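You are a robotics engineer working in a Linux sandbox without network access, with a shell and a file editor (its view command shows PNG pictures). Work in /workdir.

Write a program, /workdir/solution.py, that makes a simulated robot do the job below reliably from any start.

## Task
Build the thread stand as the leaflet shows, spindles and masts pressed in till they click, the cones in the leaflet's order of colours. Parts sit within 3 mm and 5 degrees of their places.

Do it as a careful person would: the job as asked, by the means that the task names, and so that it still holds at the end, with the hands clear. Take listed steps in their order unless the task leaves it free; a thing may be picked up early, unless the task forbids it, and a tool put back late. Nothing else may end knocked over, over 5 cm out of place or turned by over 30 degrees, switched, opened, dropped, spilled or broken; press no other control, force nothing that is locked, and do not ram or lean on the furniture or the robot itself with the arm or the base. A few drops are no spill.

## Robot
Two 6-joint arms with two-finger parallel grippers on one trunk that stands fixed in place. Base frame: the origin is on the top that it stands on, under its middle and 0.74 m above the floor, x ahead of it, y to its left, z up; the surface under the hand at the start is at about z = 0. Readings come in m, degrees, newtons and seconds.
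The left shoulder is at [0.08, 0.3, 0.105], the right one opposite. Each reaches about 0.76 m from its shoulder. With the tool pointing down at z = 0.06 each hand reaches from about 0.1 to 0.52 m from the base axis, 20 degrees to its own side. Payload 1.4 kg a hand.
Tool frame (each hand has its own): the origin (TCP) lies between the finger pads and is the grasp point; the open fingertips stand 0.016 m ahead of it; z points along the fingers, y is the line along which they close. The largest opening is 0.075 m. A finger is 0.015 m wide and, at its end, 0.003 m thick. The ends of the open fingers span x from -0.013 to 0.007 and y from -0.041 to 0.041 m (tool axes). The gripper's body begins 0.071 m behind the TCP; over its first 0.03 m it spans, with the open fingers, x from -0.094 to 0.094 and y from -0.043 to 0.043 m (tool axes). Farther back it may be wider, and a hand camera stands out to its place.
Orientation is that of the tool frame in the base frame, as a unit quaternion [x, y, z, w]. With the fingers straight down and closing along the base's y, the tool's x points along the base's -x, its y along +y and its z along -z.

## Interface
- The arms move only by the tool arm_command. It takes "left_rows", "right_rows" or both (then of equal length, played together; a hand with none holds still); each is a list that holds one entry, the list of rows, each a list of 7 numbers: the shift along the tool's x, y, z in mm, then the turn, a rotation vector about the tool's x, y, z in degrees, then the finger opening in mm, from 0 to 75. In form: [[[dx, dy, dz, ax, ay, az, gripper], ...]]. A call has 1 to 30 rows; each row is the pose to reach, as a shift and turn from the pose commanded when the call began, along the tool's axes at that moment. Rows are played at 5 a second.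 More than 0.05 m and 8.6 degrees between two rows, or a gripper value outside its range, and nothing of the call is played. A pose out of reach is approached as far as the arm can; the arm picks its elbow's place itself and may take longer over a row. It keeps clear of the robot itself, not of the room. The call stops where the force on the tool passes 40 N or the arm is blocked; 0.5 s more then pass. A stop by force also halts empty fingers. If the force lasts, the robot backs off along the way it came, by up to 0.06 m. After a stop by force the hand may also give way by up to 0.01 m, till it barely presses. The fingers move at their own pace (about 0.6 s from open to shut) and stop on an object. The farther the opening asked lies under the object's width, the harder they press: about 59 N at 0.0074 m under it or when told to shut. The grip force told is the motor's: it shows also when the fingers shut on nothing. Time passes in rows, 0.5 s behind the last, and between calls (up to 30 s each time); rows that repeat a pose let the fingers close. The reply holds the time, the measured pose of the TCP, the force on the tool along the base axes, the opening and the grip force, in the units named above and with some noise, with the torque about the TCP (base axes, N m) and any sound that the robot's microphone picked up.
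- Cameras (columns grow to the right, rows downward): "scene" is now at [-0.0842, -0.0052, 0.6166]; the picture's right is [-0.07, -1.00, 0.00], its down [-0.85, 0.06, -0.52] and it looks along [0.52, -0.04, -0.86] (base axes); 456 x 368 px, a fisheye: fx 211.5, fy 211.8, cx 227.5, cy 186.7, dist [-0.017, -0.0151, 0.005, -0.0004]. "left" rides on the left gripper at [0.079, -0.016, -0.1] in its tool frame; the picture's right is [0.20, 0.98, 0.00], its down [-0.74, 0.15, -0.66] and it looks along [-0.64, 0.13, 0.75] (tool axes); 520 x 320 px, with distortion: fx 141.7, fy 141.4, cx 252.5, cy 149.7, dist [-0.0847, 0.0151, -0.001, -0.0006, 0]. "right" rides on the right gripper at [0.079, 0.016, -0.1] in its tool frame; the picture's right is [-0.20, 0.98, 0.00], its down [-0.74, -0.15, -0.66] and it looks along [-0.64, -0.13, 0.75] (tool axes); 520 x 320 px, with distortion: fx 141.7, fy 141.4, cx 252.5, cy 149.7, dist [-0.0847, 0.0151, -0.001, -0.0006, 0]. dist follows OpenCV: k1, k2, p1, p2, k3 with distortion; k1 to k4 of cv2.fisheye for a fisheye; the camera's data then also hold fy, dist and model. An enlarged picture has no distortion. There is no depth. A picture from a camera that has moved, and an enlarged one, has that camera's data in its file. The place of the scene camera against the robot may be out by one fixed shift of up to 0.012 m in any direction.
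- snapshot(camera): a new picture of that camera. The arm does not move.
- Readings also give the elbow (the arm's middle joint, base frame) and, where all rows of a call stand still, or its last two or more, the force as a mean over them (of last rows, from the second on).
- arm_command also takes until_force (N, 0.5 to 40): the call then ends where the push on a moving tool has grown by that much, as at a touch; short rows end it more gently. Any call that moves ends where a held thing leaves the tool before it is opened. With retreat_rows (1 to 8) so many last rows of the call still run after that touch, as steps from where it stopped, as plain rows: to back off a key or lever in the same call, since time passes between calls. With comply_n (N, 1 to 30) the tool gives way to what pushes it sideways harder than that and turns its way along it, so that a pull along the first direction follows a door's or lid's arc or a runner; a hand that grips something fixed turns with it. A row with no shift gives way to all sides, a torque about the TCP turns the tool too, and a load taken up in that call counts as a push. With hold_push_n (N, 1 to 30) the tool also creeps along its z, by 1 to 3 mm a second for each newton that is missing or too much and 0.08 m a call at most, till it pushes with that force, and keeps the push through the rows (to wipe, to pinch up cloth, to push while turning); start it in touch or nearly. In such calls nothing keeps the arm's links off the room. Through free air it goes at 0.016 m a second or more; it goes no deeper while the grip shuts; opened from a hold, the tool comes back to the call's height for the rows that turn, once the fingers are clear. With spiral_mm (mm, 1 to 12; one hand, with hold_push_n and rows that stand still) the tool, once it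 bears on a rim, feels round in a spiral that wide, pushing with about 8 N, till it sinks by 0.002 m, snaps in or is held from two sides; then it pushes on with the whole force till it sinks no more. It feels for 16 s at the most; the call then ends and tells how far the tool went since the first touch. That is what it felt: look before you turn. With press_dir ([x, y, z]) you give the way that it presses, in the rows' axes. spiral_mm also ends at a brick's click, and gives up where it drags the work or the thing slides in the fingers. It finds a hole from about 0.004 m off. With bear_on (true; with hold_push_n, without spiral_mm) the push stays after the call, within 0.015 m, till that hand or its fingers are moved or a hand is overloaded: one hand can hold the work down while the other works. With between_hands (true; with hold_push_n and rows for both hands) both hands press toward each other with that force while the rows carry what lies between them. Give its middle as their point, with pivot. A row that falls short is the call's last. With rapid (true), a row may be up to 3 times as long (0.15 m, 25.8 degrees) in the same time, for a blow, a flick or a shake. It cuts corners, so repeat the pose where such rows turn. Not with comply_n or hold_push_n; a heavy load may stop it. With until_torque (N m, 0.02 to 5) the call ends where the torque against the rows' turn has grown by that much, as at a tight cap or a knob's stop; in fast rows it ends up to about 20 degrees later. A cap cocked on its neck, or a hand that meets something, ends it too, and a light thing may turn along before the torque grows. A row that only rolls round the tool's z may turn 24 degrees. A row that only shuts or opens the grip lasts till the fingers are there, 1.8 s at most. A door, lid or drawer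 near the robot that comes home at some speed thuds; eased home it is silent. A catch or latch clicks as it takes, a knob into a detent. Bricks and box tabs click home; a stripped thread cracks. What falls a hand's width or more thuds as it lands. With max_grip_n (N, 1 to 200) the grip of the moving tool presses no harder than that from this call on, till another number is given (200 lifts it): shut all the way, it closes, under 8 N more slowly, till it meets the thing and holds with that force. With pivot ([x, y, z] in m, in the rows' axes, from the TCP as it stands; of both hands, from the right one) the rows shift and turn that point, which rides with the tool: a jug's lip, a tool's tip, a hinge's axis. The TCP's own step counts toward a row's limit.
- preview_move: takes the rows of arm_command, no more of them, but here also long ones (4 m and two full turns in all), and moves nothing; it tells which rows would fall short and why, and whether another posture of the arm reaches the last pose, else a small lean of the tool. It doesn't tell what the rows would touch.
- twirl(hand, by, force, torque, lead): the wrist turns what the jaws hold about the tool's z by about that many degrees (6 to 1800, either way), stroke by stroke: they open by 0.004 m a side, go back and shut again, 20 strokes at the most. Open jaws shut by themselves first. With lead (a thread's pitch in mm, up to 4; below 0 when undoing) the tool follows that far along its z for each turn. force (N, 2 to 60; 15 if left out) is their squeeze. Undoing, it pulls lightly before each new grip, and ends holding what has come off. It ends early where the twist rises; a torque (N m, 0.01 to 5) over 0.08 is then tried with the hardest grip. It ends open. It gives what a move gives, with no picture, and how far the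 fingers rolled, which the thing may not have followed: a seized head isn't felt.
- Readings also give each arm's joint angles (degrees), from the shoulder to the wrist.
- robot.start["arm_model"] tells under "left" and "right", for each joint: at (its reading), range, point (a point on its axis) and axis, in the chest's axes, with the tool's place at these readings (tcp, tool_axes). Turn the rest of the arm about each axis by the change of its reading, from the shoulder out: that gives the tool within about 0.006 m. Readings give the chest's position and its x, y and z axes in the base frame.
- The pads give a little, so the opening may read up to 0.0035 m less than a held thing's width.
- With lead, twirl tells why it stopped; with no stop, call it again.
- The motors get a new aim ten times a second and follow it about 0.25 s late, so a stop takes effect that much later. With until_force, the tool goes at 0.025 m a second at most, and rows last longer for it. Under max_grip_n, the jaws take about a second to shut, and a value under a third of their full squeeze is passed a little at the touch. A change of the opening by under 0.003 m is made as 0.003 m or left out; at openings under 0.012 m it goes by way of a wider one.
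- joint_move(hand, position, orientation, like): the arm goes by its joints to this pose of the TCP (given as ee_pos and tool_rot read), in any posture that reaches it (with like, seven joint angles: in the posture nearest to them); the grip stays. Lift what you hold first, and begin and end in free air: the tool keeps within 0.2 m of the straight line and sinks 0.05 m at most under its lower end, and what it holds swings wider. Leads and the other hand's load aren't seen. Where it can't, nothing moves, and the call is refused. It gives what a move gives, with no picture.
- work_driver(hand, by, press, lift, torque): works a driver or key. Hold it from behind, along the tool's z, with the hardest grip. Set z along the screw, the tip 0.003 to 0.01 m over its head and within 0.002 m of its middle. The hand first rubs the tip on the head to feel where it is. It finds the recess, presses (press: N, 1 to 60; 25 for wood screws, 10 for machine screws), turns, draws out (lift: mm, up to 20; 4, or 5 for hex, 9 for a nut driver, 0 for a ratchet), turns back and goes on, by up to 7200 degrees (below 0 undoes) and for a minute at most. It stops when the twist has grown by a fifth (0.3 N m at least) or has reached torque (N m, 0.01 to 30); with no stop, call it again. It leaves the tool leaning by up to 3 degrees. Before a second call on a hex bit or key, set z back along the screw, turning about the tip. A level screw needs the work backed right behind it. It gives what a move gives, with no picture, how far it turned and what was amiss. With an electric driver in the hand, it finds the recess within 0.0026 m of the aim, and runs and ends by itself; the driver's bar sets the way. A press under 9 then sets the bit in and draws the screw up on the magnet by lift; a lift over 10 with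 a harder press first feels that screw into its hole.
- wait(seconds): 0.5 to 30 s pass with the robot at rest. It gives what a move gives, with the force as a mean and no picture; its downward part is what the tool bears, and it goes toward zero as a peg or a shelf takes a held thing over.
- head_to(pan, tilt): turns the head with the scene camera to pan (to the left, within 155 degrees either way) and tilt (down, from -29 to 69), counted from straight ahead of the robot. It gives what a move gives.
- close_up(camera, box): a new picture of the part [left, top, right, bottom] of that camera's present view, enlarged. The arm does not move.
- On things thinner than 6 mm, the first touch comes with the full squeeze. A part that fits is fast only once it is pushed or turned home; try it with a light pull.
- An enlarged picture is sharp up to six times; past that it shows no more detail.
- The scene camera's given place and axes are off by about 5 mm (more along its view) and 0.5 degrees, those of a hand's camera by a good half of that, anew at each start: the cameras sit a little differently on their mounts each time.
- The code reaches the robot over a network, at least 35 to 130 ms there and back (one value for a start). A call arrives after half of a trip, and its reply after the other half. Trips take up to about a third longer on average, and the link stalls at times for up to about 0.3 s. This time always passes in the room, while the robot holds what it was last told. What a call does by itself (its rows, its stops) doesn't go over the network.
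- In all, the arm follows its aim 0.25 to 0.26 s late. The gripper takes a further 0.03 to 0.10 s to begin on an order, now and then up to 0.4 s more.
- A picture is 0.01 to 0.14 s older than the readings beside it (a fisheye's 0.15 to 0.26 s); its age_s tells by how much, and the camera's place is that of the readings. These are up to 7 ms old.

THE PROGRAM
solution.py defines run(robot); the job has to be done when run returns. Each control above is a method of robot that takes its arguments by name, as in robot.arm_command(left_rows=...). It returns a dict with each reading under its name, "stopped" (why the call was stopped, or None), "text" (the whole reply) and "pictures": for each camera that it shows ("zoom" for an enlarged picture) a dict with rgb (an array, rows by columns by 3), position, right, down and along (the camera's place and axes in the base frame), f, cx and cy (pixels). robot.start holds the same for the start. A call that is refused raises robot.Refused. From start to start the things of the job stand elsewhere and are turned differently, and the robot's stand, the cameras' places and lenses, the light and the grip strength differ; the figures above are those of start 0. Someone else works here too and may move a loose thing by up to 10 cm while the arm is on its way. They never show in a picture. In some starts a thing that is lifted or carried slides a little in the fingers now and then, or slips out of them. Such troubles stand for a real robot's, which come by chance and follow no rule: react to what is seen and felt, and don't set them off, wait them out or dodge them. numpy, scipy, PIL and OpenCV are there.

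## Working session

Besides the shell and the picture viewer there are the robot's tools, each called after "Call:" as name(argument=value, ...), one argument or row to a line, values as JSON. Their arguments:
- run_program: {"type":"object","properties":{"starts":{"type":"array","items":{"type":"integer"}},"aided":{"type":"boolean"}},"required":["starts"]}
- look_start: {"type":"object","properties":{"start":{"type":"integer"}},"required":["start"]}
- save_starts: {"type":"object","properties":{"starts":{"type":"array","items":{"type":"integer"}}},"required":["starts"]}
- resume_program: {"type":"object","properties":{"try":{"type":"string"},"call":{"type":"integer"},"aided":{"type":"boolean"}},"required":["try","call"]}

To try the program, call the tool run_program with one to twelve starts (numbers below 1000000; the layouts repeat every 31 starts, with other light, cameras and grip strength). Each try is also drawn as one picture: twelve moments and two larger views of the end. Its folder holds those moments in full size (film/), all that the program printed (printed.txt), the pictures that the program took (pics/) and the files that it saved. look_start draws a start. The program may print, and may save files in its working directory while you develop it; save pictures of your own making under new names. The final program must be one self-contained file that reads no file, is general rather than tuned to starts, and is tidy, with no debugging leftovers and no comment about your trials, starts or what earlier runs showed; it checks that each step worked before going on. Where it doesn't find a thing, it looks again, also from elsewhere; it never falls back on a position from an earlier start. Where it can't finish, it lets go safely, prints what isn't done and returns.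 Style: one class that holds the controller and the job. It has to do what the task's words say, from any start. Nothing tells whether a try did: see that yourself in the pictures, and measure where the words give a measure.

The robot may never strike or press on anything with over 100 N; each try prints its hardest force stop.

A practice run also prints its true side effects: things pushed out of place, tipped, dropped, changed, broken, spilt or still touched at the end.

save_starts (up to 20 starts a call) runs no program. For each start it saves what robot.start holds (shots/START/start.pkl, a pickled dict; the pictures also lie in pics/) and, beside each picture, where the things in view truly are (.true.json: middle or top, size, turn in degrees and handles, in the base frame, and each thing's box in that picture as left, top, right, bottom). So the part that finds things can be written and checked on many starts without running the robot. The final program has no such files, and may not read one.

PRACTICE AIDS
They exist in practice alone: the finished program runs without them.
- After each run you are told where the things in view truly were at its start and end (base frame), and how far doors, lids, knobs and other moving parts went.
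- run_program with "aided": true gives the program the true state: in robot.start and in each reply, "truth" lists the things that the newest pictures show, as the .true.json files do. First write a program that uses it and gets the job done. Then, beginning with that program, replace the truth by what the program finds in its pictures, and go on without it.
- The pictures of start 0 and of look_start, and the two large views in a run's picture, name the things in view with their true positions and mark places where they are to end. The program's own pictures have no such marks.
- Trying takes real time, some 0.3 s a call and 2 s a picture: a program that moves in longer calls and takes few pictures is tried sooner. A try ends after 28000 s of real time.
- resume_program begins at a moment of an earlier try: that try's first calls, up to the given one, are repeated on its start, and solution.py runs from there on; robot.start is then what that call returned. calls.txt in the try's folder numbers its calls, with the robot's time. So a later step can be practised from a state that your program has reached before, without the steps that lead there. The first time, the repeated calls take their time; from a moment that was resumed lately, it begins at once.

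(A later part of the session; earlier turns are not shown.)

```bash
cd /workdir && cat src/70_job.py
```

```text
# ---------------------------------------------------------------- the job

class Hitch(Exception):
    """A step did not go as it should."""


@contextmanager
def forgiving():
    """A hitch ends this block, and the job goes on."""
    try:
        yield
    except Hitch as hitch:
        print(f'trying again: {hitch}')


@contextmanager
def shunning(arm, T):
    """If this block fails for any reason but a slip, later plans prefer other poses than T."""
    try:
        yield
    except Hitch as hitch:
        arm.shunned += [] if 'left the tool' in str(hitch) else [T] * (3 if 'reach' in str(hitch) else 1)
        raise


class Slot:
    """A place for a part: its pose in the base's frame, and how far above it the part engages."""

    def __init__(self, name, kind, T, entry=0.0, colour=None):
        self.name, self.kind, self.T, self.entry, self.colour = name, kind, T, entry, colour or COLOUR_OF[kind]
        self.pressed = self.done = False

    def part(self, base):
        return Thing(self.kind, base @ self.T, colour=self.colour)


def stand_slots(colours):
    """The places on the stand, in the leaflet's order."""
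    steps = [('spindle', SPINDLE_HOLES, -0.016, 0.016), ('holder', SPINDLE_HOLES, 0.0, 0.085),
             ('cone', SPINDLE_HOLES, 0.0045, 0.08), ('mast', MAST_HOLES, -0.016, 0.016)]
    slots = [Slot(f'{kind} {k + 1}', kind, pose(hole + height * UP), entry, colours[k] if kind == 'cone' else None)
             for kind, holes, height, entry in steps for k, hole in enumerate(holes)]
    for slot in slots:
        slot.pressed = slot.colour == 'steel'
    return slots + [Slot('the guide bar', 'bar', pose(0.134 * UP), 0.018)]


SQUEEZE = {'spindle': 200, 'mast': 200, 'holder': 25, 'cone': 20, 'bar': 40}
PARKED = np.array([98.0, 12.0, 55.0, 80.0, 0.0, 0.0])
LOOKOUTS = [('right', 0.06, -0.28, 0), ('right', 0.09, -0.15, 70), ('right', -0.12, -0.3, -10), ('right', -0.2, -0.1, 80),
            ('left', 0.09, 0.2, -70), ('left', 0.03, 0.3, 0), ('left', -0.15, 0.4, 30), ('left', -0.2, 0.12, -80)]
ROUNDS, REGRIP, SCENE_DOUBT = 60, 3.0, 0.0012


class Job:
    def __init__(self, robot):
        self.robot = robot
        self.arms = [ArmState(hand, robot.start) for hand in ('right', 'left')]
        self.scene = self.base = self.bench = self.rack = None
        self.fixtures = HEAD_POST + [arm_links(hand, PARKED)[0] for hand in SIDE]
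        self.loose, self.slots = [], []
        self.clicked = False

    # ------------------------------------------------------------ moving

    def call(self, name, **arguments):
        reply = getattr(self.robot, name)(**arguments)
        for arm in self.arms:
            arm.update(reply)
        heard = [line for line in reply['text'].splitlines() if line.startswith('heard')]
        self.clicked |= any('snap' in line or 'click' in line for line in heard)
        return reply

    def play(self, arm, poses, **options):
        """Commands these poses, in rows short enough."""
        path = []
        for before, T in zip([arm.command] + poses, poses):
            distance, angle = gap(before, T)
            count = int(max(distance / 0.045, angle / 8)) + 1
            path += [blend(before, T, (k + 1) / count) for k in range(count)]
        for first in range(0, len(path), 30):
            steps = [inverse(arm.command) @ T for T in path[first:first + 30]]
            rows = [np.r_[1000 * D[:3, 3], np.degrees(rotvec(D[:3, :3])), 1000 * arm.opening].tolist() for D in steps]
            try:
                reply = self.call('arm_command', **{arm.hand + '_rows': [rows]}, **options)
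            except self.robot.Refused as refusal:
                raise Hitch(f'a move was refused: {refusal}')
            arm.command = path[first:first + 30][-1]
            if reply['stopped'] or 'out of reach' in reply['text']:
                self.lose_step()
                arm.halted = True
                if 'left the tool' in reply['text']:
                    arm.held = None
                raise Hitch(f"the {arm.hand} arm stopped: {reply['stopped'] or 'out of reach'}")

    def follow(self, arm, poses):
        """Takes the tool through these true poses; each joint's command leads by its friction and its load."""
        q, commands = arm.q, []
        lead = joints_for(arm.hand, arm.command) - bearing(arm, q)
        for T in poses:
            before, q = q, arm.joints_to(T)
            lead = np.clip(np.clip(lead, -FRICTION, FRICTION) + 4 * (q - before), -FRICTION, FRICTION)
            commands.append(tool_pose(arm.hand, bearing(arm, q) + lead))
        self.play(arm, commands + commands[-1:])

    def glide(self, arm, T, step=0.012):
        """Goes straight to T."""
        start = arm.tool
        distance, angle = gap(start, T)
        count = int(max(distance / step, angle / 4)) + 1
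        self.follow(arm, [blend(start, T, (k + 1) / count) for k in range(count)])

    def travel(self, arm, T):
        """Goes to T round whatever is in the way."""
        if not arm.in_step:
            self.regain_step(arm)
        points = hand_points(arm.hand, round(1000 * max(arm.width, arm.opening)))
        if arm.held:
            points = np.vstack([points, apply(arm.held.T, arm.held.surface(0.008))])
        path = route(arm.hand, arm.tool, T, points, self.obstacles())
        self.follow(arm, [tool_pose(arm.hand, q) for q in path[1:]])

    def settle(self, arm, T, points, tolerance):
        """Brings these points of the tool where pose T has them, moving as few joints as will do."""
        boost, last = np.zeros(6), np.zeros(6)
        weights = np.r_[np.tile([2 / tolerance, 2 / tolerance, 1000], len(points)), 170, 170, 125]
        for _ in range(8):
            now = arm.tool
            misses, twist = apply(T, points) - apply(now, points), difference(T, now)[3:]
            if (np.linalg.norm(misses[:, :2], axis=1).max() < tolerance and abs(misses[:, 2]).max() < 0.002
                    and np.linalg.norm(twist) < np.radians(1)):
                return
            _, origins, axes = arm_chain(arm.hand, arm.q)
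            J = np.vstack([joint_twists(origins, axes, p)[:3] for p in apply(now, points)] + [axes.T])
            J, wanted, options = np.radians(J) * weights[:, None], np.r_[misses.ravel(), twist] * weights, []
            for use in np.array(list(product((True, False), repeat=6))[:-1]):
                step = np.zeros(6)
                step[use] = np.linalg.lstsq(J[:, use], wanted, rcond=None)[0]
                options.append((((J @ step - wanted) ** 2).sum() + 0.01 * (J[:, use] ** 2).sum(), step))
            step = min(options, key=lambda option: option[0])[1]
            way, before = np.sign(step), arm.q
            boost = np.where(way == last, boost, 0)
            idle = np.clip(joints_for(arm.hand, arm.command) - bearing(arm, before), -0.7 * FRICTION, 0.7 * FRICTION)
            q = bearing(arm, before) + np.where(way != 0, step + way * (FRICTION + boost), idle)
            self.play(arm, [tool_pose(arm.hand, np.clip(q, JOINT_LOW, JOINT_HIGH))])
            boost, last = boost + 0.12 * ((arm.q - before) * way < 0.5 * abs(step)), way

    def set_fingers(self, arm, opening, **options):
        arm.opening = opening
        self.play(arm, [arm.command], **options)

    def lose_step(self):
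        """A stop or a joint move sets the commanded poses of both arms to about the measured ones."""
        for arm in self.arms:
            arm.command, arm.in_step = arm.read.copy(), False

    def regain_step(self, arm):
        """A joint move on the spot makes this arm's commanded pose exactly known again."""
        T = shifted(arm.read, 0.002 * UP)
        try:
            self.call('joint_move', hand=arm.hand, position=T[:3, 3].tolist(),
                      orientation=Rot.from_matrix(T[:3, :3]).as_quat().tolist())
            self.lose_step()
            arm.command, arm.in_step = T, True
        except self.robot.Refused:
            pass

    def rise(self, arm, height):
        start = arm.tool
        self.follow(arm, [tool_pose(arm.hand, raised(arm.hand, start, h)) for h in np.arange(0.01, height, 0.02)])
        arm.halted = False

    def hover(self, arm, point, yaw, tilt):
        """Goes to a point given in the workplace's frame; the hand leans more where it has to."""
        T = pose(apply(self.bench, point), tool_axes(yaw, tilt))
        self.travel(arm, tool_pose(arm.hand, raised(arm.hand, T, 0)))
        self.register(arm)

    def park(self, arm):
        T = tool_pose(arm.hand, PARKED * [SIDE[arm.hand], 1, 1, 1, 1, 1])
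        if gap(arm.tool, T)[0] > 0.04:
            self.travel(arm, T)

    # ------------------------------------------------------------ seeing

    def built(self):
        return [slot.part(self.base) for slot in self.slots if slot.done]

    def things(self, but=None):
        stand = [Thing('base', self.base)] + self.built() if self.base is not None else []
        return [t for t in stand + self.loose + ([self.rack] if self.rack else []) if t is not but]

    def obstacles(self, but=None):
        return self.fixtures + self.things(but)

    def floor(self, point):
        """The height of what a thing at this place rests on."""
        supports = [Thing('mat', self.bench, [MAT]), Thing('base', self.base)] + ([self.rack] if self.rack else [])
        return max([0.0] + [t.box[1, 2] for t in supports if t.distance(np.r_[point[:2], MAT_Z]) < 0.001])

    def zoom(self, arm, points, margin=0.0):
        """An enlarged picture of these points, by this arm's camera or, for None, by the scene camera."""
        wide = View(arm.lens, arm.camera_at(arm.q)[0]) if arm else self.scene
        points = np.array([p + d for p in points for d in margin * np.vstack([np.eye(3), -np.eye(3)])])
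        points = points[(points - wide.eye) @ wide.T[:3, 2] > 0.5 * np.linalg.norm(points - wide.eye, axis=1)]
        if len(points) == 0:
            return None
        uv = np.clip(wide.project(points), 0, [wide.w, wide.h])
        box = np.r_[np.floor(uv.min(0)), np.ceil(uv.max(0))].astype(int)
        if min(box[2:] - box[:2]) < 8:
            return None
        picture = self.robot.close_up(camera=arm.hand if arm else 'scene', box=box.tolist())['pictures']['zoom']
        view = View(picture, wide.T, arm.white if arm else self.scene.white)
        view.cover = list(HEAD_POST)
        for other in self.arms:
            solids, links = hand_solids(other.hand, other.width), arm_links(other.hand, other.q + np.degrees(other.x[:6]))
            view.cover += [Thing('robot', other.tool, solids[:7] if other is arm else solids)]
            view.cover += links[:2] if other is arm else links
        return view

    def sight(self, guess, reaches):
        """The base's pose near this guess, as the scene camera sees it, or None."""
        view = self.zoom(None, apply(guess, BASE_CORNERS), 0.015 + reaches[0])
        sighting = view and next(filter(None, (sight_base(view, guess, reach) for reach in reaches)), None)
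        if sighting is None or sighting.marks < 3:
            return None

        def misses(x):
            return sighting.misses(self.scene.T, nudged(guess, np.array([x[0], x[1], 0, 0, 0, x[2]])))
        x = least_squares(misses, np.zeros(3), x_scale=0.01, loss='soft_l1', f_scale=0.4).x
        return nudged(guess, np.array([x[0], x[1], 0, 0, 0, x[2]])) if np.median(abs(misses(x))) < 0.5 else None

    def track_base(self, far=False):
        """Finds where the base lies now; with `far` also where it has been moved a long way."""
        base = self.sight(self.base, (0.006, 0.02))
        if base is None and far:
            base = next(filter(lambda T: T is not None, (self.sight(T, (0.03,)) for T in base_guesses(self.overview()))), None)
        if base is not None:
            self.base = base

    def register(self, arm):
        """Lets the hand's camera see the base, to learn where the hand truly is."""
        reach = min(0.05, 2.5 * np.linalg.norm(arm.doubts(self.base[:3, 3])) + 0.004)
        view = self.zoom(arm, apply(self.base, BASE_TOP), max(0.012, reach))
        if view is None:
            return False
        sighting = sight_base(view, self.base, reach)
        if sighting is None and 0.012 <= reach < 0.025:
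            sighting = sight_base(view, self.base, 0.011)
        if sighting is None or not arm.learn(arm.joints_of(view.data), sighting.view.T, sighting.information(self.base)):
            return False
        if arm.white is None:
            arm.white = white_of(sighting.view, self.base)
        return True

    def look_at(self, part, arm=None):
        """The loose part as it lies now, or None if it is not there. It also shows the arm where its hand is."""
        near, far = arm and self.zoom(arm, part.points(), 0.025), self.zoom(None, part.points(), 0.02)
        views, others = [view for view in (near, far) if view], self.things(part)
        if near:
            near.doubts = arm.doubts(part.centre, SCENE_DOUBT)
        found = fit(part, views, resting_spread(part, 0.005), others)
        if arm and (part.lean > 25 or found.match < 0.45):
            free = fit(fit(part, views, motions(0.007, 7), others), views, motions(0.003, 3), others)
            found = max(found, free, key=lambda f: f.match)
        if part.kind == 'bar':
            rolls = [found] + [fit(found.turned([0, 1, 0], roll), views, resting_spread(found, 0.003), others)
                               for roll in (90, 180, 270)]
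            found = max(rolls, key=lambda f: f.match * (0.3 + np.mean([eyelet_share(v, f) for v in views] or [0])))
        if part.kind == 'mast' and part.lean > 45:
            found = max(found, fit(found.turned([1, 0, 0], 180), views, motions(0.002, 1), others), key=lambda f: f.match)
        if found.match < LEAST_MATCH[part.kind]:
            return None
        return found.at(shifted(found.T, -arm.adjust(found.centre, -found.drift, SCENE_DOUBT))) if near else found

    def search(self, overview, arm, kind, colour, count):
        """Looks closely at each patch of the colour in the overview, till `count` such parts are known."""
        part, found = Thing(kind, np.eye(4), colour=colour), []
        printed = [t for t in self.fixtures if t.kind == 'leaflet']
        alike = [t for t in self.things() if t.colour == part.colour or t.kind == 'base' and kind != 'holder']
        area = Thing('area', self.bench, [OWN_AREA])
        for point in patches(overview, part.colour, 0.008, area, printed + alike)[:count + 4] if count > 0 else ():
            if any(t.distance(point) < 0.012 for t in found):
                continue
            view = self.zoom(arm, [point], 1.3 * part.radius + 0.01)
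            thing = view and identify(part, view, point, self.things() + found, self.floor)
            if thing and area.distance(thing.centre * [1, 1, 0]) < 0.005 and min(
                    t.distance(thing.centre) for t in self.things() + found + printed) > 0.004:
                found.append(thing)
            if sum(t.match > 0.5 for t in found) >= count:
< truncated lines 293-467 >
... """The cheapest way to bring a part in this grip to one of the targets: slots, each with its price."""
        best = None
        for slot, price in sorted(targets, key=lambda target: target[1]):
            if price >= bound or slot.entry and not grip.camera_below and slot.kind != 'bar':
                continue
            part = slot.part(self.base)
            eased = part.kind == 'holder' and not slot.entry and part.lean < 10
            way = best_way(arm, part, grip.eased() if eased else grip, (slot.entry + 0.018 if slot.entry else 0.04) * UP,
                           obstacles, bound - price, self.scene.eye if slot.entry else None, slot.pressed)
            if way:
                bound = way.cost + price
                best = way._replace(cost=bound, slot=slot)
        return best

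    def plan(self, part, targets, arms, bound=NEVER, but=None):
        """The cheapest plan to take the part to one of the targets."""
        best, obstacles, lift = None, self.obstacles(but or part), self.lift_for(part)
        least = min([NEVER] + [price for _, price in targets])
        for grip, arm in product(grips(part.kind), arms):
            left = bound - grip.cost
            take = left > least and best_way(arm, part, grip, lift, obstacles, left - least)
            put = take and self.way_to(targets, arm, grip, obstacles, left - take.cost)
            if put:
                bound = grip.cost + take.cost + put.cost
                best = Plan(bound, arm, part, grip, take, put, targets)
        return best

    def free_places(self, part):
        """Level places within easy reach that have the most room round them."""
        others = [t for t in self.obstacles(part) if t.kind != 'ground']
        places = grid(np.arange(-0.28, 0.16, 0.02), np.arange(-0.36, 0.52, 0.02), MAT_Z - BASE_Z).reshape(-1, 3)
        to_edge = abs(Block(*zip(MAT.low[:2], MAT.high[:2]), (-1, 1)).distance(places))
        places = apply(self.bench, places[to_edge > 0.03])
        reach = np.min([abs(np.linalg.norm((places - arm_foot(hand))[:, :2], axis=1) - 0.31) for hand in SIDE], axis=0)
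        room = np.min([t.distance(places + 0.01 * UP) for t in others], axis=0)
        merit = np.minimum(room, 0.09) - 0.3 * np.maximum(reach - 0.04, 0)
        for _ in range(4):
            place = places[np.argmax(merit)]
            merit[np.linalg.norm(places - place, axis=1) < 0.11] = -1
            yield place

    def spots(self, part, lying):
        """Slots where the part may be set down for a while, lying or standing."""
        poses, entry, turns = [], 0.0, resting_turns(part.kind, heading(self.bench[:3, 1]))
        if part.kind in RODS and not lying:
            poses, entry = [self.rack.T @ pose(at) for kind, at in RACK_SOCKETS if self.rack and kind == part.kind], 0.018
        elif part.kind == 'bar' and not lying:
            poses = [self.bench @ BAR_ON_REST]
        else:
            for place, R in product(self.free_places(part), turns if part.kind == 'bar' else turns[1:] if lying else turns[:1]):
                height = self.floor(place) - ((part.corners - part.middle) @ R.T)[:, 2].min()
                poses.append(pose(np.r_[place[:2], height] - R @ part.middle, R))
        others = [t for t in self.obstacles(part) if t.kind not in ('ground', 'rest', 'rack' if entry else '')]
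        return [Slot('a free place', part.kind, inverse(self.base) @ T, entry, part.colour) for T in poses
                if clearances(part.at(T).points()[None], others)[0] > 0.012]

    def detour(self, part, targets, bound):
        """A plan that first sets the part down where it is better to take."""
        best, aside = None, []
        for lying in (False, True):
            onward, limit = targets + aside, bound - REGRIP
            for spot in self.spots(part, lying):
                then = self.plan(spot.part(self.base), onward, self.arms, limit, part)
                if then:
                    aside, limit = aside + [(spot, REGRIP + then.cost)], min(limit, then.cost + 3)
            best = self.plan(part, aside, self.arms, bound) or best
            bound = best.cost if best else bound
        return best

    def choose(self, slots):
        """The plan for the next part of this step. What lies on the base is in the way, and goes first."""
        parts = [t for t in self.loose if t.kind == slots[0].kind]
        in_way = [t for t in parts if Thing('base', self.base).distance(t.points()).min() < 0.003 and t.centre[2] > BASE_Z]
        options = []
        for part in sorted(in_way or parts, key=lambda t: (t.lean < 45) == (t.kind == 'cone')):
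            others = [t for t in self.loose if t is not part]
            targets = [(slot, 0.0) for slot in slots if slot.colour == part.colour
                       and all(t.distance(slot.part(self.base).points(0.01)).min() > 0.002 for t in others)][:1]
            plan = self.plan(part, targets, self.arms)
            if plan and plan.cost < 5:
                return plan
            options.append((plan.cost if plan else NEVER, part, targets, plan))
        for cost, part, targets, plan in sorted(options, key=lambda option: option[0]):
            plan = cost > 9 and self.detour(part, targets, cost) or plan
            if plan:
                return plan
        raise Hitch(f'there is no way to take a {slots[0].kind}')

    # ------------------------------------------------------------ handling

    def approach(self, plan):
        """Brings the open hand near the part and looks at it. Gives the plan for the part as it lies now."""
        arm = plan.arm
        for _ in range(4):
            arm.opening = arm.loose_opening = plan.take.opening
            with shunning(arm, plan.take.T):
                self.travel(arm, shifted(plan.take.T, plan.take.free))
            self.register(arm)
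            before, part = plan.part, self.look_at(plan.part, arm)
            self.replace(before, part)
            if part is None:
                raise Hitch(f'a {before.kind} is not where it was')
            if gap(before.T, part.T)[0] < 0.006 and gap(before.T, part.T)[1] < 7:
                take = plan.take._replace(T=part.T @ inverse(before.T) @ plan.take.T)
                return plan._replace(part=part, take=take)
            plan = self.plan(part, plan.targets, [arm], plan.cost + 6)
            if plan is None:
                raise Hitch(f'a {part.kind} lies otherwise than thought')
        raise Hitch(f'a {part.kind} does not keep still')

    def take(self, plan):
        """Grips the part and lifts it. The fingertips touch the ground beside a lying rod."""
        arm, part, T = plan.arm, plan.part, plan.take.T
        self.glide(arm, shifted(T, 0.75 * plan.take.free))
        if part.kind in RODS and part.lean > 45:
            self.settle(arm, shifted(T, 0.15 * plan.take.free), np.zeros((1, 3)), 0.0015)
            self.glide(arm, shifted(T, -0.004 * UP), 0.004)
        else:
            self.glide(arm, T)
            self.settle(arm, T, np.zeros((1, 3)), 0.0015)
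        self.set_fingers(arm, 0.0, max_grip_n=SQUEEZE[part.kind])
        self.replace(part, None)
        if not 0.5 * plan.grip.width < arm.width < plan.grip.width + 0.005:
            raise Hitch(f'the fingers did not close on the {part.kind}')
        held, grip = inverse(arm.tool) @ part.T, inverse(part.T) @ T
        R = swing(held[:3, :3] @ grip[:3, 1], [0, 1, 0]) @ held[:3, :3]
        arm.held = part.at(pose(apply(held, grip[:3, 3]) * [1, 0, 1] - R @ grip[:3, 3], R))
        self.glide(arm, shifted(arm.tool, plan.take.carry))

    def tool_for(self, arm, goal, near):
        """The tool's pose that puts the held part at `goal`, turned about its axis to lie nearest to `near`."""
        spin = heading((inverse(goal) @ near @ arm.held.T)[:3, 0])
        if arm.held.kind == 'bar':
            spin = 180 * round(spin / 180)
        return goal @ pose([0, 0, 0], turn(UP, spin)) @ inverse(arm.held.T)

    def guiding_points(self, arm):
        return apply(arm.held.T, MAST_HOLES if arm.held.kind == 'bar' else np.zeros((1, 3)))

    def height_over(self, arm, slot):
        return float((apply(arm.tool, self.guiding_points(arm)) - (self.base @ slot.T)[:3, 3])[:, 2].max())

    def aim(self, arm, slot, way, goal, height):
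        """Holds the part exactly this high over `goal`, by sight."""
        tolerance = 0.0015 if slot.kind == 'cone' else 0.0006
        for attempt in range(5):
            self.register(arm)
            if not self.gauge(arm):
                raise Hitch(f'{slot.name} is not to be seen in the fingers')
            T = shifted(self.tool_for(arm, goal, way.T), height * UP)
            points = self.guiding_points(arm)
            misses = apply(T, points) - apply(arm.tool, points)
            if attempt and np.linalg.norm(misses[:, :2], axis=1).max() < 1.6 * tolerance and abs(misses[:, 2]).max() < 0.003:
                return
            if abs(misses).max() > 0.004:
                self.glide(arm, T)
            if attempt:
                self.settle(arm, T, points, tolerance)

    def press(self, arm, slot, way):
        """Pushes a rod straight down, harder and harder, till it clicks."""
        seat, self.clicked = self.tool_for(arm, self.base @ slot.T, way.T), False
        for force in range(6, 34, 3):
            height = self.height_over(arm, slot)
            if self.clicked or height < -0.008:
                break
            q = pushing(arm.hand, arm.joints_to(shifted(seat, height * UP)), arm.held.T[:3, 3], force)
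            self.play(arm, [tool_pose(arm.hand, np.clip(q, JOINT_LOW + 0.5, JOINT_HIGH - 0.5))] * 2)
        self.play(arm, [blend(arm.command, arm.read, t) for t in (0.4, 0.7, 0.9)])
        return self.clicked

    def insert(self, arm, way):
        """Puts the held part into or onto its place. After a miss it aims anew, and a little to the sides."""
        slot = way.slot
        along = unit((self.base @ slot.T)[:3, 3] * [1, 1, 0] - self.scene.eye * [1, 1, 0])
        across = cross(UP, along)
        for offset in (0, 0, along, -along, across, -across, 2 * along, -2 * along):
            self.track_base()
            goal = shifted(self.base @ slot.T, 0.001 * offset)
            self.aim(arm, slot, way, goal, slot.entry + 0.004)
            seat, self.clicked = self.tool_for(arm, goal, way.T), False
            self.glide(arm, shifted(seat, (slot.entry - 0.01) * UP), 0.004)
            if self.height_over(arm, slot) < slot.entry - 0.0055:
                if slot.pressed:
                    if self.clicked or self.press(arm, slot, way):
                        return
                else:
                    self.glide(arm, shifted(seat, 0.0005 * UP), 0.007)
                    if self.height_over(arm, slot) < 0.008:
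                        return
            self.glide(arm, shifted(seat, (slot.entry + 0.008) * UP), 0.007)
        raise Hitch(f'{slot.name} does not go in')

    def set_down(self, arm, way):
        """Lowers the held part till it rests on the free place."""
        part = arm.held.at(way.T @ arm.held.T)
        self.glide(arm, shifted(way.T, (self.floor(part.centre) - part.box[0, 2] - 0.001) * UP), 0.006)

    def put(self, arm, targets):
        """Brings the held part to one of the targets, and lets it go there."""
        def find_way():
            return self.way_to(targets, arm, Grip(inverse(arm.held.T), arm.width + 0.0015), self.obstacles())

        for _ in range(3):
            way, before = find_way(), arm.held.T
            if way is None:
                raise Hitch(f'the {arm.held.kind} cannot be put down in this grip')
            with shunning(arm, way.T):
                self.travel(arm, shifted(way.T, way.carry))
            self.register(arm)
            self.gauge(arm)
            if gap(before, arm.held.T)[0] < 0.006 and gap(before, arm.held.T)[1] < 6:
                break
        with shunning(arm, way.T):
            if way.slot.entry:
                self.insert(arm, way)
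            else:
                self.set_down(arm, way)
        arm.held, way.slot.done = None, True
        self.set_fingers(arm, way.opening)
        self.glide(arm, shifted(arm.tool, way.free))

    def carry_out(self, plan):
        """Takes a part and puts it in its place; if that fails with the part in the hand, it is set down."""
        arm = plan.arm
        with forgiving():
            arm.failures += 1
            if arm.failures % 3 == 0:
                arm.forget()
                self.calibrate_arm(arm)
            plan = self.approach(plan)
            with shunning(arm, plan.take.T):
                self.take(plan)
            self.put(arm, plan.targets)
            arm.failures = 0
        for aside in (False, True, True):
            with forgiving():
                if arm.held:
                    self.rise(arm, 0.04)
                    self.put(arm, [(spot, REGRIP * lying) for lying in (False, True) for spot in self.spots(arm.held, lying)]
                             if aside else plan.targets)
        self.stand_clear(arm)

    def stand_clear(self, arm):
        """Opens the hand, lifts it off whatever it is at, and takes the arm out of the way."""
        for _ in range(3):
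            with forgiving():
                part, arm.held = arm.held and arm.held.at(arm.tool @ arm.held.T), None
                if part:
                    self.glide(arm, shifted(arm.tool, (self.floor(part.centre) - part.box[0, 2]) * UP))
                if arm.opening == 0 or arm.halted:
                    self.set_fingers(arm, arm.loose_opening)
                    self.rise(arm, 0.08)
                return self.park(arm)

    # ------------------------------------------------------------ the whole

    def build(self):
        stuck = 0
        for _ in range(ROUNDS):
            self.track_base(far=True)
            self.inspect()
            waiting = [slot for slot in self.slots if not slot.done]
            if not waiting or stuck > 2:
                return
            kind = waiting[0].kind
            try:
                self.survey()
                self.seek([kind])
                plan = self.choose([slot for slot in waiting if slot.kind == kind])
            except Hitch as hitch:
                print(f'looking again: {hitch}')
                self.loose, stuck = [t for t in self.loose if t.kind != kind], stuck + 1
                for arm in self.arms:
                    self.stand_clear(arm)
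                continue
            self.carry_out(plan)

    def run(self):
        try:
            self.prepare()
            self.build()
        except Hitch as hitch:
            print(f'giving up: {hitch}')
        for arm in self.arms:
            self.stand_clear(arm)
        waiting = [slot.name for slot in self.slots if not slot.done]
        print('not done: ' + ', '.join(waiting or ['the stand']) if waiting or not self.slots else 'the stand is built')


def run(robot):
    Job(robot).run()
```

```bash
cd /workdir && sed -n 290,470p src/70_job.py
```

```text
                    t.distance(thing.centre) for t in self.things() + found + printed) > 0.004:
                found.append(thing)
            if sum(t.match > 0.5 for t in found) >= count:
                break
        return sorted(found, key=lambda t: -t.match)[:max(count, 0)]

    def overview(self, arm=None):
        return self.zoom(arm, apply(self.bench, OWN_AREA.surface(0.05)))

    def missing(self, kind, colour=None):
        """How many such parts are neither on the stand nor known to lie anywhere."""
        return (sum(slot.kind == kind and colour in (None, slot.colour) for slot in self.slots)
                - sum(thing.kind == kind and colour in (None, thing.colour) for thing in self.things()))

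    def search_rack(self, overview):
        """Finds the rack, and the rods that stand in it."""
        racks = [self.rack and self.look_at(self.rack)]
        self.rack = None
        self.rack = racks[0] or next(iter(self.search(overview, None, 'rack', None, 1)), None)
        for kind, socket in RACK_SOCKETS if self.rack else ():
            rod = Thing(kind, self.rack.T @ pose(socket))
            if self.missing(kind) > 0 and all(gap(t.T, rod.T)[0] > 0.01 for t in self.loose):
                self.replace(rod, self.look_at(rod))

    def search_rods(self, arm):
        """Looks over the workplace, piece by piece, for missing rods that lie about."""
        rods, found = [Thing(kind, np.eye(4)) for kind in RODS if self.missing(kind) > 0], []
        known = [t for t in self.obstacles() if t.kind not in ('ground', 'base', 'rack')]
        for place in apply(self.bench, TILES) if rods else ():
            view = (arm is None or np.linalg.norm(place - arm.tool[:3, 3]) < 0.38) and self.zoom(arm, [place], 0.13)
            for rod in rods if view else ():
                for ends in grey_streaks(view, place, rod, known):
                    guess = laid(rod, view.eye, ends, self.obstacles())
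                    found.append(fit(guess, [view], motions([0.002, 0.002, 0.012], [1.5, 1.5, 0], guess.T[:3, :3]), known, 2))
        for rod in sorted(found, key=lambda t: -t.match * t.seen ** 0.5):
            if (rod.match > LEAST_MATCH[rod.kind] and rod.seen > 0.25 and self.missing(rod.kind) > 0
                    and all(t.distance(rod.points(0.01)).mean() > 0.012 for t in self.loose if t.kind in RODS)):
                self.replace(rod, self.look_at(rod))

    def survey(self, arm=None):
        """Checks that the loose parts are where they were, and looks for those that are missing."""
        overview = self.overview(arm)
        if overview is None:
            return
        for part in [t for t in self.loose if t.colour != 'steel' and arm is None]:
            now = fit(part, [overview], resting_spread(part, 0.002), self.things(part), 1)
            if now.seen > 0.3 and (now.match < 0.3 or gap(now.T, part.T)[0] > 0.006):
                self.replace(part, self.look_at(part))
        for kind, colour in [('bar', None), ('holder', None)] + [('cone', colour) for colour in THREADS]:
            self.loose += self.search(overview, arm, kind, colour, self.missing(kind, colour))
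        if arm is None and max(map(self.missing, RODS)) > 0:
            self.search_rack(overview)
        self.search_rods(arm)

    def seek(self, kinds):
        """Looks round with the hands' cameras till no part of these kinds is missing."""
        for hand, x, y, yaw in LOOKOUTS:
            if max(map(self.missing, kinds)) <= 0:
                break
            arm, other = sorted(self.arms, key=lambda a: a.hand != hand)
            self.park(other)
            self.hover(arm, [x, y, 0.21], yaw, 25)
            self.survey(arm)
        for arm in self.arms:
            self.park(arm)

    def replace(self, part, now):
        self.loose = [t for t in self.loose if t is not part] + ([now] if now else [])

    def inspect(self):
        """Looks whether the uppermost parts sit in their places. One that is caught out of it counts as loose."""
        done = [slot for slot in self.slots if slot.done]
        if not done:
            return
        view = self.zoom(None, np.vstack([part.outline for part in self.built()]), 0.015)
        for k, slot in enumerate(done):
            if any(np.allclose(slot.T[:2, 3], later.T[:2, 3]) and later.kind != 'bar' for later in done[k + 1:]):
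                continue
            part = slot.part(self.base)
            now = fit(part, [view], motions([0.001, 0.001, 0.003], [2, 2, 0.3]), self.things(), 2)
            if not seated(now, part):
                now = fit(part, [self.zoom(None, part.points(), 0.05)], motions([0.002, 0.002, 0.015], [5, 5, 1]), self.things())
                slot.done = seated(now, part) or now.seen < 0.2
                if not slot.done and now.match > 0.45:
                    self.loose.append(now)

    def gauge(self, arm):
        """Measures how the part lies in the fingers, and where the hand is with it."""
        for widen in (1, 3, 8):
            tool = arm.tool
            part = arm.held.at(tool @ arm.held.T)
            spread = motions(np.array([0.002 * widen, 0.0007, 0.002 * widen]), [0.7, 2.5 * widen, 0.7], tool[:3, :3],
                             tool[:3, 3], part.centre)
            near, far = (self.zoom(camera, part.points(), 0.008 * widen) for camera in (arm, None))
            if far:
                far.doubts = arm.doubts(part.centre)
            found = fit(part, [view for view in (near, far) if view], spread)
            if found.match > (0.4 if part.kind in RODS else 0.26):
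                arm.held = found.at(inverse(tool) @ found.T)
                arm.adjust(found.centre, found.drift)
                return True
        return False

    # ------------------------------------------------------------ getting ready

    def calibrate_mount(self, arm):
        """Finds how the camera sits on the hand, by the fingertips against the wall."""
        for yaw in (10, -10, 25):
            yaw *= SIDE[arm.hand]
            self.travel(arm, pose(arm_foot(arm.hand) + turn(UP, yaw) @ [0.3, 0, 0.32], tool_axes(yaw, 78)))
            view = self.zoom(arm, apply(arm.tool, fingertips(arm.width)), 0.014)
            mount = mount_from_fingertips(View(view.data, arm.given_mount), arm.width)
            if mount is not None:
                arm.mount = mount
                return

    def find_base(self):
        for pan, tilt in ((-5, 55), (15, 55), (-25, 50)):
            self.call('head_to', pan=pan, tilt=tilt)
            self.scene = View(self.robot.snapshot(camera='scene')['pictures']['scene'])
            for guess in base_guesses(self.scene):
                sighting = sight_base(self.zoom(None, apply(guess, BASE_CORNERS), 0.03), guess, 0.04)
                if sighting and sighting.marks >= 9:
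                    self.base = level_frame(self.scene.T @ inverse(sighting.view.T) @ guess)
                    self.scene = self.scene.moved(self.base @ inverse(guess) @ sighting.view.T)
                    sighting = sight_base(self.zoom(None, apply(self.base, BASE_CORNERS), 0.015), self.base, 0.006)
                    self.scene = View(self.scene.data, sighting.view.T, white_of(sighting.view, self.base))
                    return
        raise Hitch('the base is not to be seen')

    def read_leaflet(self):
        leaflet = next(t for t in self.fixtures if t.kind == 'leaflet')
        for points in (apply(leaflet.T, LEAFLET_CONES.reshape(-1, 3)), leaflet.outline):
            order = colour_order(self.zoom(None, points, 0.02), leaflet.T)
            if order:
                return order
        raise Hitch('the colours on the leaflet could not be read')

    def calibrate_arm(self, arm):
        """Shows the base to the hand's camera from several sides."""
        side = SIDE[arm.hand]
        for place, yaw, tilt in (([-0.08, 0.1, 0.2], 25, 25), ([0.0, 0.05, 0.24], 0, 35), ([0.0, -0.03, 0.2], 25, 40),
                                 ([0.05, 0.1, 0.2], -20, 25), ([0.0, 0.3, 0.22], -65, 15)):
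            point = np.array(place) * [1, side, 1]
            self.hover(arm, point, heading(apply(self.bench, point) - arm_foot(arm.hand)) + yaw * side, tilt)
        self.park(arm)
        if arm.white is None:
            raise Hitch(f'the {arm.hand} camera does not see the base')

    def prepare(self):
        for arm in self.arms:
            self.rise(arm, 0.2)
            self.calibrate_mount(arm)
            self.park(arm)
        self.find_base()
        self.bench = self.base
        self.fixtures += [Thing('ground', np.eye(4), [Block((-0.3, 1), (-1, 1), (-0.2, 0))]),
                          Thing('ground', self.bench, [MAT]), Thing('rest', self.bench, BAR_REST),
                          Thing('leaflet', self.bench @ LEAFLET_PLACE, [LEAFLET])]
        self.fixtures += [Thing('leaflet', self.bench @ T, [block]) for T, block in NEIGHBOURS]
        self.slots = stand_slots(self.read_leaflet())
        self.survey()
        for arm in self.arms:
            self.calibrate_arm(arm)
        self.seek(SQUEEZE)

    # ------------------------------------------------------------ choosing

    def lift_for(self, part):
        """The straight way by which a part comes free of what it stands in or on."""
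        foot = apply(inverse(self.base), part.T[:3, 3])
        entries = [slot.entry + slot.T[2, 3] - foot[2] for slot in self.slots
                   if slot.kind == part.kind and np.linalg.norm(foot[:2] - slot.T[:2, 3]) < 0.01 and part.lean < 30]
        along = part.T[:3, 2] if part.kind in RODS and part.lean < 30 else UP
        return max([0.04] + [entry + 0.018 for entry in entries]) * along

    def way_to(self, targets, arm, grip, obstacles, bound=NEVER):
        """The cheapest way to bring a part in this grip to one of the targets: slots, each with its price."""
        best = None
        for slot, price in sorted(targets, key=lambda target: target[1]):
            if price >= bound or slot.entry and not grip.camera_below and slot.kind != 'bar':
```

```bash
cd /workdir && cat src/10_kin.py src/20_view.py src/35_arm.py
```

```text
from collections import namedtuple
from contextlib import contextmanager
from functools import lru_cache
from itertools import permutations, product

import numpy as np
import cv2
from scipy.spatial.transform import Rotation as Rot
from scipy.optimize import least_squares
from scipy import ndimage

UP = np.array([0.0, 0.0, 1.0])
SIDE = {'left': 1.0, 'right': -1.0}


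def unit(v):
    v = np.asarray(v, float)
    return v / (np.linalg.norm(v) + 1e-12)


def cross(a, b):
    return np.array([a[1] * b[2] - a[2] * b[1], a[2] * b[0] - a[0] * b[2], a[0] * b[1] - a[1] * b[0]])


def from_rotvec(v):
    return cv2.Rodrigues(np.array(v, float))[0]


def rotvec(R):
    return cv2.Rodrigues(np.ascontiguousarray(R))[0].ravel()


def turn(axis, degrees):
    return from_rotvec(unit(axis) * np.radians(degrees))


def about(k, radians):
    """The rotation about the k-th axis, or a stack of them."""
    R, i, j = np.zeros(np.shape(radians) + (3, 3)), (k + 1) % 3, (k + 2) % 3
    R[..., k, k], R[..., i, i], R[..., j, i] = 1, np.cos(radians), np.sin(radians)
    R[..., j, j], R[..., i, j] = R[..., i, i], -R[..., j, i]
    return R


def angle_between(a, b):
    return np.degrees(np.arccos(np.clip(unit(a) @ unit(b), -1, 1)))


def swing(a, b):
    """The smallest rotation that takes direction a to direction b."""
    return turn(cross(a, b), angle_between(a, b))


def heading(v):
    return np.degrees(np.arctan2(v[..., 1], v[..., 0]))


def wrap(degrees, period=360.0):
    return (degrees + period / 2) % period - period / 2


def pose(p, R=np.eye(3)):
    T = np.zeros(np.broadcast_shapes(np.shape(p)[:-1], R.shape[:-2]) + (4, 4))
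    T[..., :3, :3], T[..., :3, 3], T[..., 3, 3] = R, p, 1
    return T


def inverse(T):
    return pose(-T[:3, :3].T @ T[:3, 3], T[:3, :3].T)


def apply(T, p):
    return np.asarray(p, float) @ T[:3, :3].T + T[:3, 3]


def shifted(T, d):
    return pose(T[..., :3, 3] + d, T[..., :3, :3])


def nudged(T, x):
    """The pose shifted by x[:3] and turned about its own origin by the rotation vector x[3:]."""
    return pose(T[:3, 3] + x[:3], from_rotvec(x[3:]) @ T[:3, :3])


def difference(A, B):
    """What `nudged` needs to take pose B to pose A."""
    return np.r_[A[:3, 3] - B[:3, 3], rotvec(A[:3, :3] @ B[:3, :3].T)]


def blend(A, B, t):
    R = A[:3, :3] @ from_rotvec(t * rotvec(A[:3, :3].T @ B[:3, :3]))
    return pose((1 - t) * A[:3, 3] + t * B[:3, 3], R)


def gap(A, B):
    """Distance (m) and angle (degrees) between two poses."""
    return (np.linalg.norm(A[:3, 3] - B[:3, 3]),
            np.degrees(np.linalg.norm(rotvec(A[:3, :3].T @ B[:3, :3]))))


def tool_axes(yaw, tilt):
    """Fingers lean `tilt` degrees from straight down toward the heading `yaw`; they close level."""
    return turn(UP, yaw) @ turn([0, 1, 0], -tilt) @ np.diag([-1.0, 1.0, -1.0])


# ---------------------------------------------------------------- arm geometry

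UPPER_ARM, FOREARM, FOREARM_BEND = 0.264, float(np.hypot(0.245, 0.06)), float(np.arctan2(0.06, 0.245))
WRIST_LINK, WRIST_TO_TCP = 0.074, np.array([0.044, 0.0, 0.1663])
JOINT_LOW = np.array([-148.0, -88.0, 2.0, -88.0, -88.0, -118.0])
JOINT_HIGH = np.array([148.0, 118.0, 175.0, 88.0, 88.0, 118.0])


def arm_foot(hand):
    return np.array([0.06, 0.3 * SIDE[hand], 0.105])


def joints_for(hand, T):
    """Joint angles (degrees: base, shoulder, elbow, pitch, yaw, roll) for a tool pose, or for a stack of them.
    The elbow is stretched out where the pose is too far."""
    R = T[..., :3, :3]
    x, y, z = np.moveaxis(T[..., :3, 3] - R @ WRIST_TO_TCP - arm_foot(hand), -1, 0)
    base = np.arctan2(y, x)
    L = about(2, -base) @ R
    yaw = np.arcsin(np.clip(L[..., 1, 2], -1, 1))
    pitch = np.arctan2(L[..., 0, 2], L[..., 2, 2]) % (2 * np.pi)
    c, s = np.cos(pitch), np.sin(pitch)
    roll = np.arctan2(s * L[..., 2, 1] - c * L[..., 0, 1], c * L[..., 0, 0] - s * L[..., 2, 0])
    r, z = np.hypot(x, y) - 0.02 - WRIST_LINK * s, z - WRIST_LINK * c
    bend = np.arccos(np.clip((r * r + z * z - UPPER_ARM ** 2 - FOREARM ** 2) / (2 * UPPER_ARM * FOREARM), -1, 1))
    shoulder = np.arctan2(r, z) - np.arctan2(FOREARM * np.sin(bend), UPPER_ARM + FOREARM * np.cos(bend))
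    elbow = bend + FOREARM_BEND
    return np.degrees(np.stack([base, shoulder, elbow, pitch - shoulder - elbow, yaw, roll], -1))


def arm_chain(hand, q):
    """Tool pose, and a point on and the direction of each joint's axis; for one posture or a stack of them."""
    q = np.radians(np.moveaxis(q, -1, 0))
    R = about(2, q[0])
    p = arm_foot(hand) + R @ [0.02, 0, 0]
    points, axes = [arm_foot(hand) + 0 * p], [R[..., 2]]
    for angle, link in ((q[1], [0, 0, UPPER_ARM]), (q[2], [-0.06, 0, 0.245]), (q[3], [0, 0, WRIST_LINK])):
        points.append(p)
        axes.append(R[..., 1])
        R = R @ about(1, angle)
        p = p + R @ link
    axes.append(-R[..., 0])
    R = R @ about(0, -q[4])
    axes.append(R[..., 2])
    R = R @ about(2, q[5])
    return pose(p + R @ WRIST_TO_TCP, R), np.stack(points + [p, p], -2), np.stack(axes, -2)


def tool_pose(hand, q):
    return arm_chain(hand, q)[0]


def joint_margin(q):
    """Degrees that the nearest joint has left; below 0 when out of reach."""
    return np.minimum(np.minimum(q - JOINT_LOW, JOINT_HIGH - q).min(-1), (q[..., 2] - 35) / 2)


# ---------------------------------------------------------------- pictures

class View:
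    """A picture with its camera. The pose T has the picture's right, down and along as its axes."""

    def __init__(self, data, T=None, white=None):
        self.data, self.white = data, white
        self.cover, self.maps, self.doubts = [], {}, np.zeros((3, 3))
        self.rgb = np.ascontiguousarray(data['rgb'][..., :3])
        self.h, self.w = self.rgb.shape[:2]
        self.T = camera_pose(data) if T is None else T
        self.f = np.array([data['f'], data.get('fy', data['f'])], float)
        self.c = np.array([data['cx'], data['cy']], float)
        self.dist = None if data.get('dist') is None else np.asarray(data['dist'], float)
        self.fisheye = data.get('model') == 'fisheye'

    @property
    def eye(self):
        return self.T[:3, 3]

    def moved(self, T):
        return View(self.data, T, self.white)

    def project(self, P):
        q = (np.asarray(P, float) - self.eye) @ self.T[:3, :3]
        z = np.maximum(q[..., 2:], 1e-4)
        n = q[..., :2] / z
        if self.dist is not None:
            r2 = (n * n).sum(-1, keepdims=True)
            k = self.dist
            if self.fisheye:
                r = np.sqrt(r2) + 1e-12
                t = np.arctan(r)
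                n = n / r * t * (1 + k[0] * t ** 2 + k[1] * t ** 4 + k[2] * t ** 6 + k[3] * t ** 8)
            else:
                x, y = n[..., :1], n[..., 1:]
                skew = np.concatenate([2 * k[2] * x * y + k[3] * (r2 + 2 * x * x),
                                       k[2] * (r2 + 2 * y * y) + 2 * k[3] * x * y], -1)
                n = n * (1 + k[0] * r2 + k[1] * r2 ** 2 + k[4] * r2 ** 3) + skew
        return n * self.f + self.c

    def rays(self, uv):
        uv = np.asarray(uv, float)
        n = (uv - self.c) / self.f
        if self.dist is not None:
            flat, K = n.reshape(-1, 1, 2), np.eye(3)
            if self.fisheye:
                n = cv2.fisheye.undistortPoints(flat, K, self.dist)
            else:
                n = cv2.undistortPointsIter(flat, K, self.dist, None, None, (cv2.TERM_CRITERIA_COUNT, 30, 0))
            n = n.reshape(uv.shape)
        d = np.concatenate([n, np.ones_like(n[..., :1])], -1) @ self.T[:3, :3].T
        return d / np.linalg.norm(d, axis=-1, keepdims=True)

    def on_plane(self, uv, point, normal=UP):
        d = self.rays(uv)
        return self.eye + d * (((np.asarray(point) - self.eye) @ normal) / (d @ normal))[..., None]

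    def at_height(self, uv, z):
        return self.on_plane(uv, [0, 0, z])

    def shows(self, P, margin=2):
        uv = self.project(P)
        ahead = (np.asarray(P, float) - self.eye) @ self.T[:3, 2] > 0.01
        return ahead & (uv >= margin).all(-1) & (uv[..., 0] < self.w - 1 - margin) & (uv[..., 1] < self.h - 1 - margin)

    def pixel_size(self, P):
        """Metres that one pixel spans at this point."""
        return float((np.asarray(P) - self.eye) @ self.T[:3, 2] / self.f[0])

    def sample(self, P, image=None):
        """Colours at a grid of points in the room."""
        return sample(self.rgb if image is None else image, self.project(P))


def camera_pose(data):
    u, _, vt = np.linalg.svd(np.array([data['right'], data['down'], data['along']], float).T)
    return pose(data['position'], u @ vt)


def sample(image, uv):
    uv = np.asarray(uv, np.float32)
    flat = uv.reshape(-1, uv.shape[-2] if uv.ndim > 1 else 1, 2)
    out = cv2.remap(image.astype(np.float32), flat, None, cv2.INTER_LINEAR, borderMode=cv2.BORDER_REPLICATE)
    return out.reshape(uv.shape[:-1] + image.shape[2:])


# ---------------------------------------------------------------- what is known of an arm

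def joint_twists(points, axes, at):
    """Columns: motion of the point `at` and turn of the tool for one radian of each joint."""
    return np.vstack([np.cross(axes, at - points).T, axes.T])


class ArmState:
    """Command, reading and calibration of one arm.

    The readings come from the motors. A Kalman filter learns from sightings of the base how the hand
    truly lies: joint offsets, sag under gravity, play, and a local rest that fades as the arm moves on.
    """
    DEGREE = np.pi / 180
    SPREAD = np.r_[np.array([0.7, 0.7, 1.2, 2.5, 1.5, 1.5]) * DEGREE,
                   np.array([0.05, 0.3, 0.2, 0.5, 0.8, 0.1]) * DEGREE,
                   np.full(6, 0.04 * DEGREE), np.full(6, 0.012),
                   np.full(3, 0.003), np.full(3, 0.4 * DEGREE), np.full(3, 0.008), np.full(3, 0.6 * DEGREE),
                   np.full(3, 0.002), np.full(3, 0.25 * DEGREE),
                   np.full(3, 0.0007), np.full(3, 0.15 * DEGREE)]
    LOCAL = np.s_[-6:]
    PLAY = np.array([0.12, 0.05, 0.02, 0.02, 0.07, 0.05]) * DEGREE
    MIDDLE = np.array([0.0, 20.0, 80.0, 45.0, 0.0, 0.0])

    def __init__(self, hand, start):
        self.hand = hand
        self.sense = np.zeros(6)
        self.q = None
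        self.x = np.zeros(len(self.SPREAD))
        self.x[12:18] = -self.PLAY
        self.P = np.diag(self.SPREAD ** 2)
        self.update(start)
        self.command = self.read.copy()
        self.lens = start['pictures'][hand]
        self.given_mount = inverse(self.read) @ camera_pose(self.lens)
        self.mount = self.given_mount.copy()
        self.opening = self.loose_opening = 0.075
        self.held, self.white, self.shunned, self.failures = None, None, [], 0
        self.in_step, self.halted = True, False

    def update(self, reply):
        hand = self.hand
        self.read = pose(reply[hand + '_ee_pos'], Rot.from_quat(reply[hand + '_tool_rot']).as_matrix())
        self.width = reply[hand + '_gripper_width']
        self.force = np.array(reply.get(hand + '_mean force', reply[hand + '_force']), float)
        q = joints_for(hand, self.read)
        if self.q is not None:
            step = q - self.q
            self.sense = np.clip(self.sense + np.sign(step) * np.maximum(abs(step) - 0.06, 0) / 0.15, -1, 1)
            keep = np.exp(-np.linalg.norm(step) / 25.0)
            self.x[self.LOCAL] *= keep
            self.P[self.LOCAL] *= keep
            self.P[:, self.LOCAL] *= keep
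            self.P[self.LOCAL, self.LOCAL] += np.diag(self.SPREAD[self.LOCAL] ** 2 * (1 - keep ** 2))
        self.q = q

    def camera_at(self, q):
        """True pose of the hand's camera at these joint readings, and its change with each state."""
        T, points, axes = arm_chain(self.hand, q)
        masses = np.array([[0, 0, 0], (points[1] + points[2]) / 2, (points[2] + points[3]) / 2,
                           (points[3] + points[4]) / 2, points[4], apply(T, [-0.04, 0, -0.09])])
        weights = np.array([0, 13.7, 9.8, 4.4, 3.9, 5.9])
        load = np.array([-cross(weights[j:] @ (masses[j:] - points[j]), UP) @ axes[j] for j in range(6)])
        causes = np.hstack([np.diag(v) for v in (np.ones(6), load - [0, 6, 5, 0.5, 0, 0], self.sense,
                                                 np.radians(q - self.MIDDLE))])
        T, points, axes = arm_chain(self.hand, q + np.degrees(causes @ self.x[:24]))
        camera = T @ self.given_mount
        eye, R, still = camera[:3, 3], T[:3, :3], np.zeros((3, 3))
        links = np.diff(points[1:5], axis=0)
        links /= np.linalg.norm(links, axis=1, keepdims=True)
        rest = np.hstack([np.vstack([R, still]), np.vstack([still, R]), np.vstack([np.eye(3), still]),
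                          joint_twists(points[[0, 0, 0]], np.eye(3), eye), np.vstack([links.T, still]),
                          joint_twists(points[1:4], links, eye), np.eye(6)])
        return nudged(camera, rest @ self.x[24:]), np.hstack([joint_twists(points, axes, eye) @ causes, rest])

    def tool_at(self, q):
        return self.camera_at(q)[0] @ inverse(self.mount)

    @property
    def tool(self):
        """Where the tool truly is."""
        return self.tool_at(self.q)

    def reading_for(self, T):
        """The pose that the readings show when the tool truly is at T."""
        guess = T
        for _ in range(3):
            q = joints_for(self.hand, guess)
            guess = T @ inverse(self.tool_at(q)) @ tool_pose(self.hand, q)
        return guess

    def joints_to(self, T):
        """The joint readings at which the tool truly is at T, or the nearest within reach."""
        return np.clip(joints_for(self.hand, self.reading_for(T)), JOINT_LOW + 1, JOINT_HIGH - 1)

    def joints_of(self, picture):
        return joints_for(self.hand, camera_pose(picture) @ inverse(self.given_mount))

    def carried(self, point):
        """How a point that rides with the hand moves with each state."""
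        camera, H = self.camera_at(self.q)
        return np.hstack([np.eye(3), np.cross(np.eye(3), point - camera[:3, 3]).T]) @ H

    def doubts(self, point, least=0.0):
        """Three shifts, of one deviation each, by which the hand's idea of a point may be out."""
        G = self.carried(point)
        return np.linalg.cholesky(G @ self.P @ G.T + least ** 2 * np.eye(3)).T

    def adjust(self, point, shift, least=0.0):
        """Takes in that the hand, at this point, truly lies shifted. Gives the part of the shift that is not believed."""
        G = self.carried(point)
        step = self.P @ G.T @ np.linalg.solve(G @ self.P @ G.T + least ** 2 * np.eye(3), shift)
        self.x = self.x + step
        return shift - G @ step

    def forget(self):
        self.P = self.P + np.diag(self.SPREAD ** 2)

    def learn(self, q, seen, information):
        """Takes in a camera pose seen at the joint readings q, unless it is past belief."""
        noise = np.linalg.inv(information + np.diag([1e2] * 3 + [1e1] * 3)) + np.diag([1e-4] * 3 + [3e-4] * 3) ** 2
        before = self.x.copy()
        for _ in range(3):
            camera, H = self.camera_at(q)
            trust = np.linalg.inv(H @ self.P @ H.T + noise)
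            gain, miss = self.P @ H.T @ trust, difference(seen, camera) + H @ (self.x - before)
            self.x = before + gain @ miss
        self.surprise = miss @ trust @ miss
        if self.surprise > 80:
            self.x = before
            return False
        self.P = self.P - gain @ H @ self.P
        self.P = (self.P + self.P.T) / 2
        return True


FINGERTIP = np.array([0.005, 0.0012, 0.015])


def fingertips(width):
    return FINGERTIP * [[1, -1, 1], [1, 1, 1]] + [[0, -width / 2, 0], [0, width / 2, 0]]


def mount_from_fingertips(view, width):
    """The camera's pose in the tool frame, from the two dark fingertips before a light ground."""
    grey = cv2.GaussianBlur(view.rgb.astype(np.float32).mean(-1), (0, 0), 1.0)
    tips, seen = fingertips(width), []
    for tip in tips:
        pixel = view.pixel_size(tip)
        at, behind = view.project(np.array([tip, tip - [0, 0, 0.012]]))
        if not view.shows(np.array([tip]))[0]:
            return None
        rows, cols = np.indices(grey.shape)
        near = np.hypot(cols - at[0], rows - at[1]) < 0.014 / pixel
        finger, ground = np.percentile(grey[near], [2, 70])
        if finger > 0.65 * ground:
            return None
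        labels, _ = ndimage.label(near & (grey < 0.65 * finger + 0.35 * ground))
        points = np.argwhere(labels == np.bincount(labels[labels > 0]).argmax())[:, ::-1]
        ahead = points @ unit(at - behind)
        seen.append(points[ahead > ahead.max() - 0.0006 / pixel].mean(0))
    fit = least_squares(lambda d: (view.project(tips - d) - seen).ravel(), np.zeros(3), x_scale=0.001)
    if np.linalg.norm(fit.x) > 0.012 or abs(fit.fun).max() * pixel > 0.001:
        return None
    return shifted(view.T, fit.x)
```

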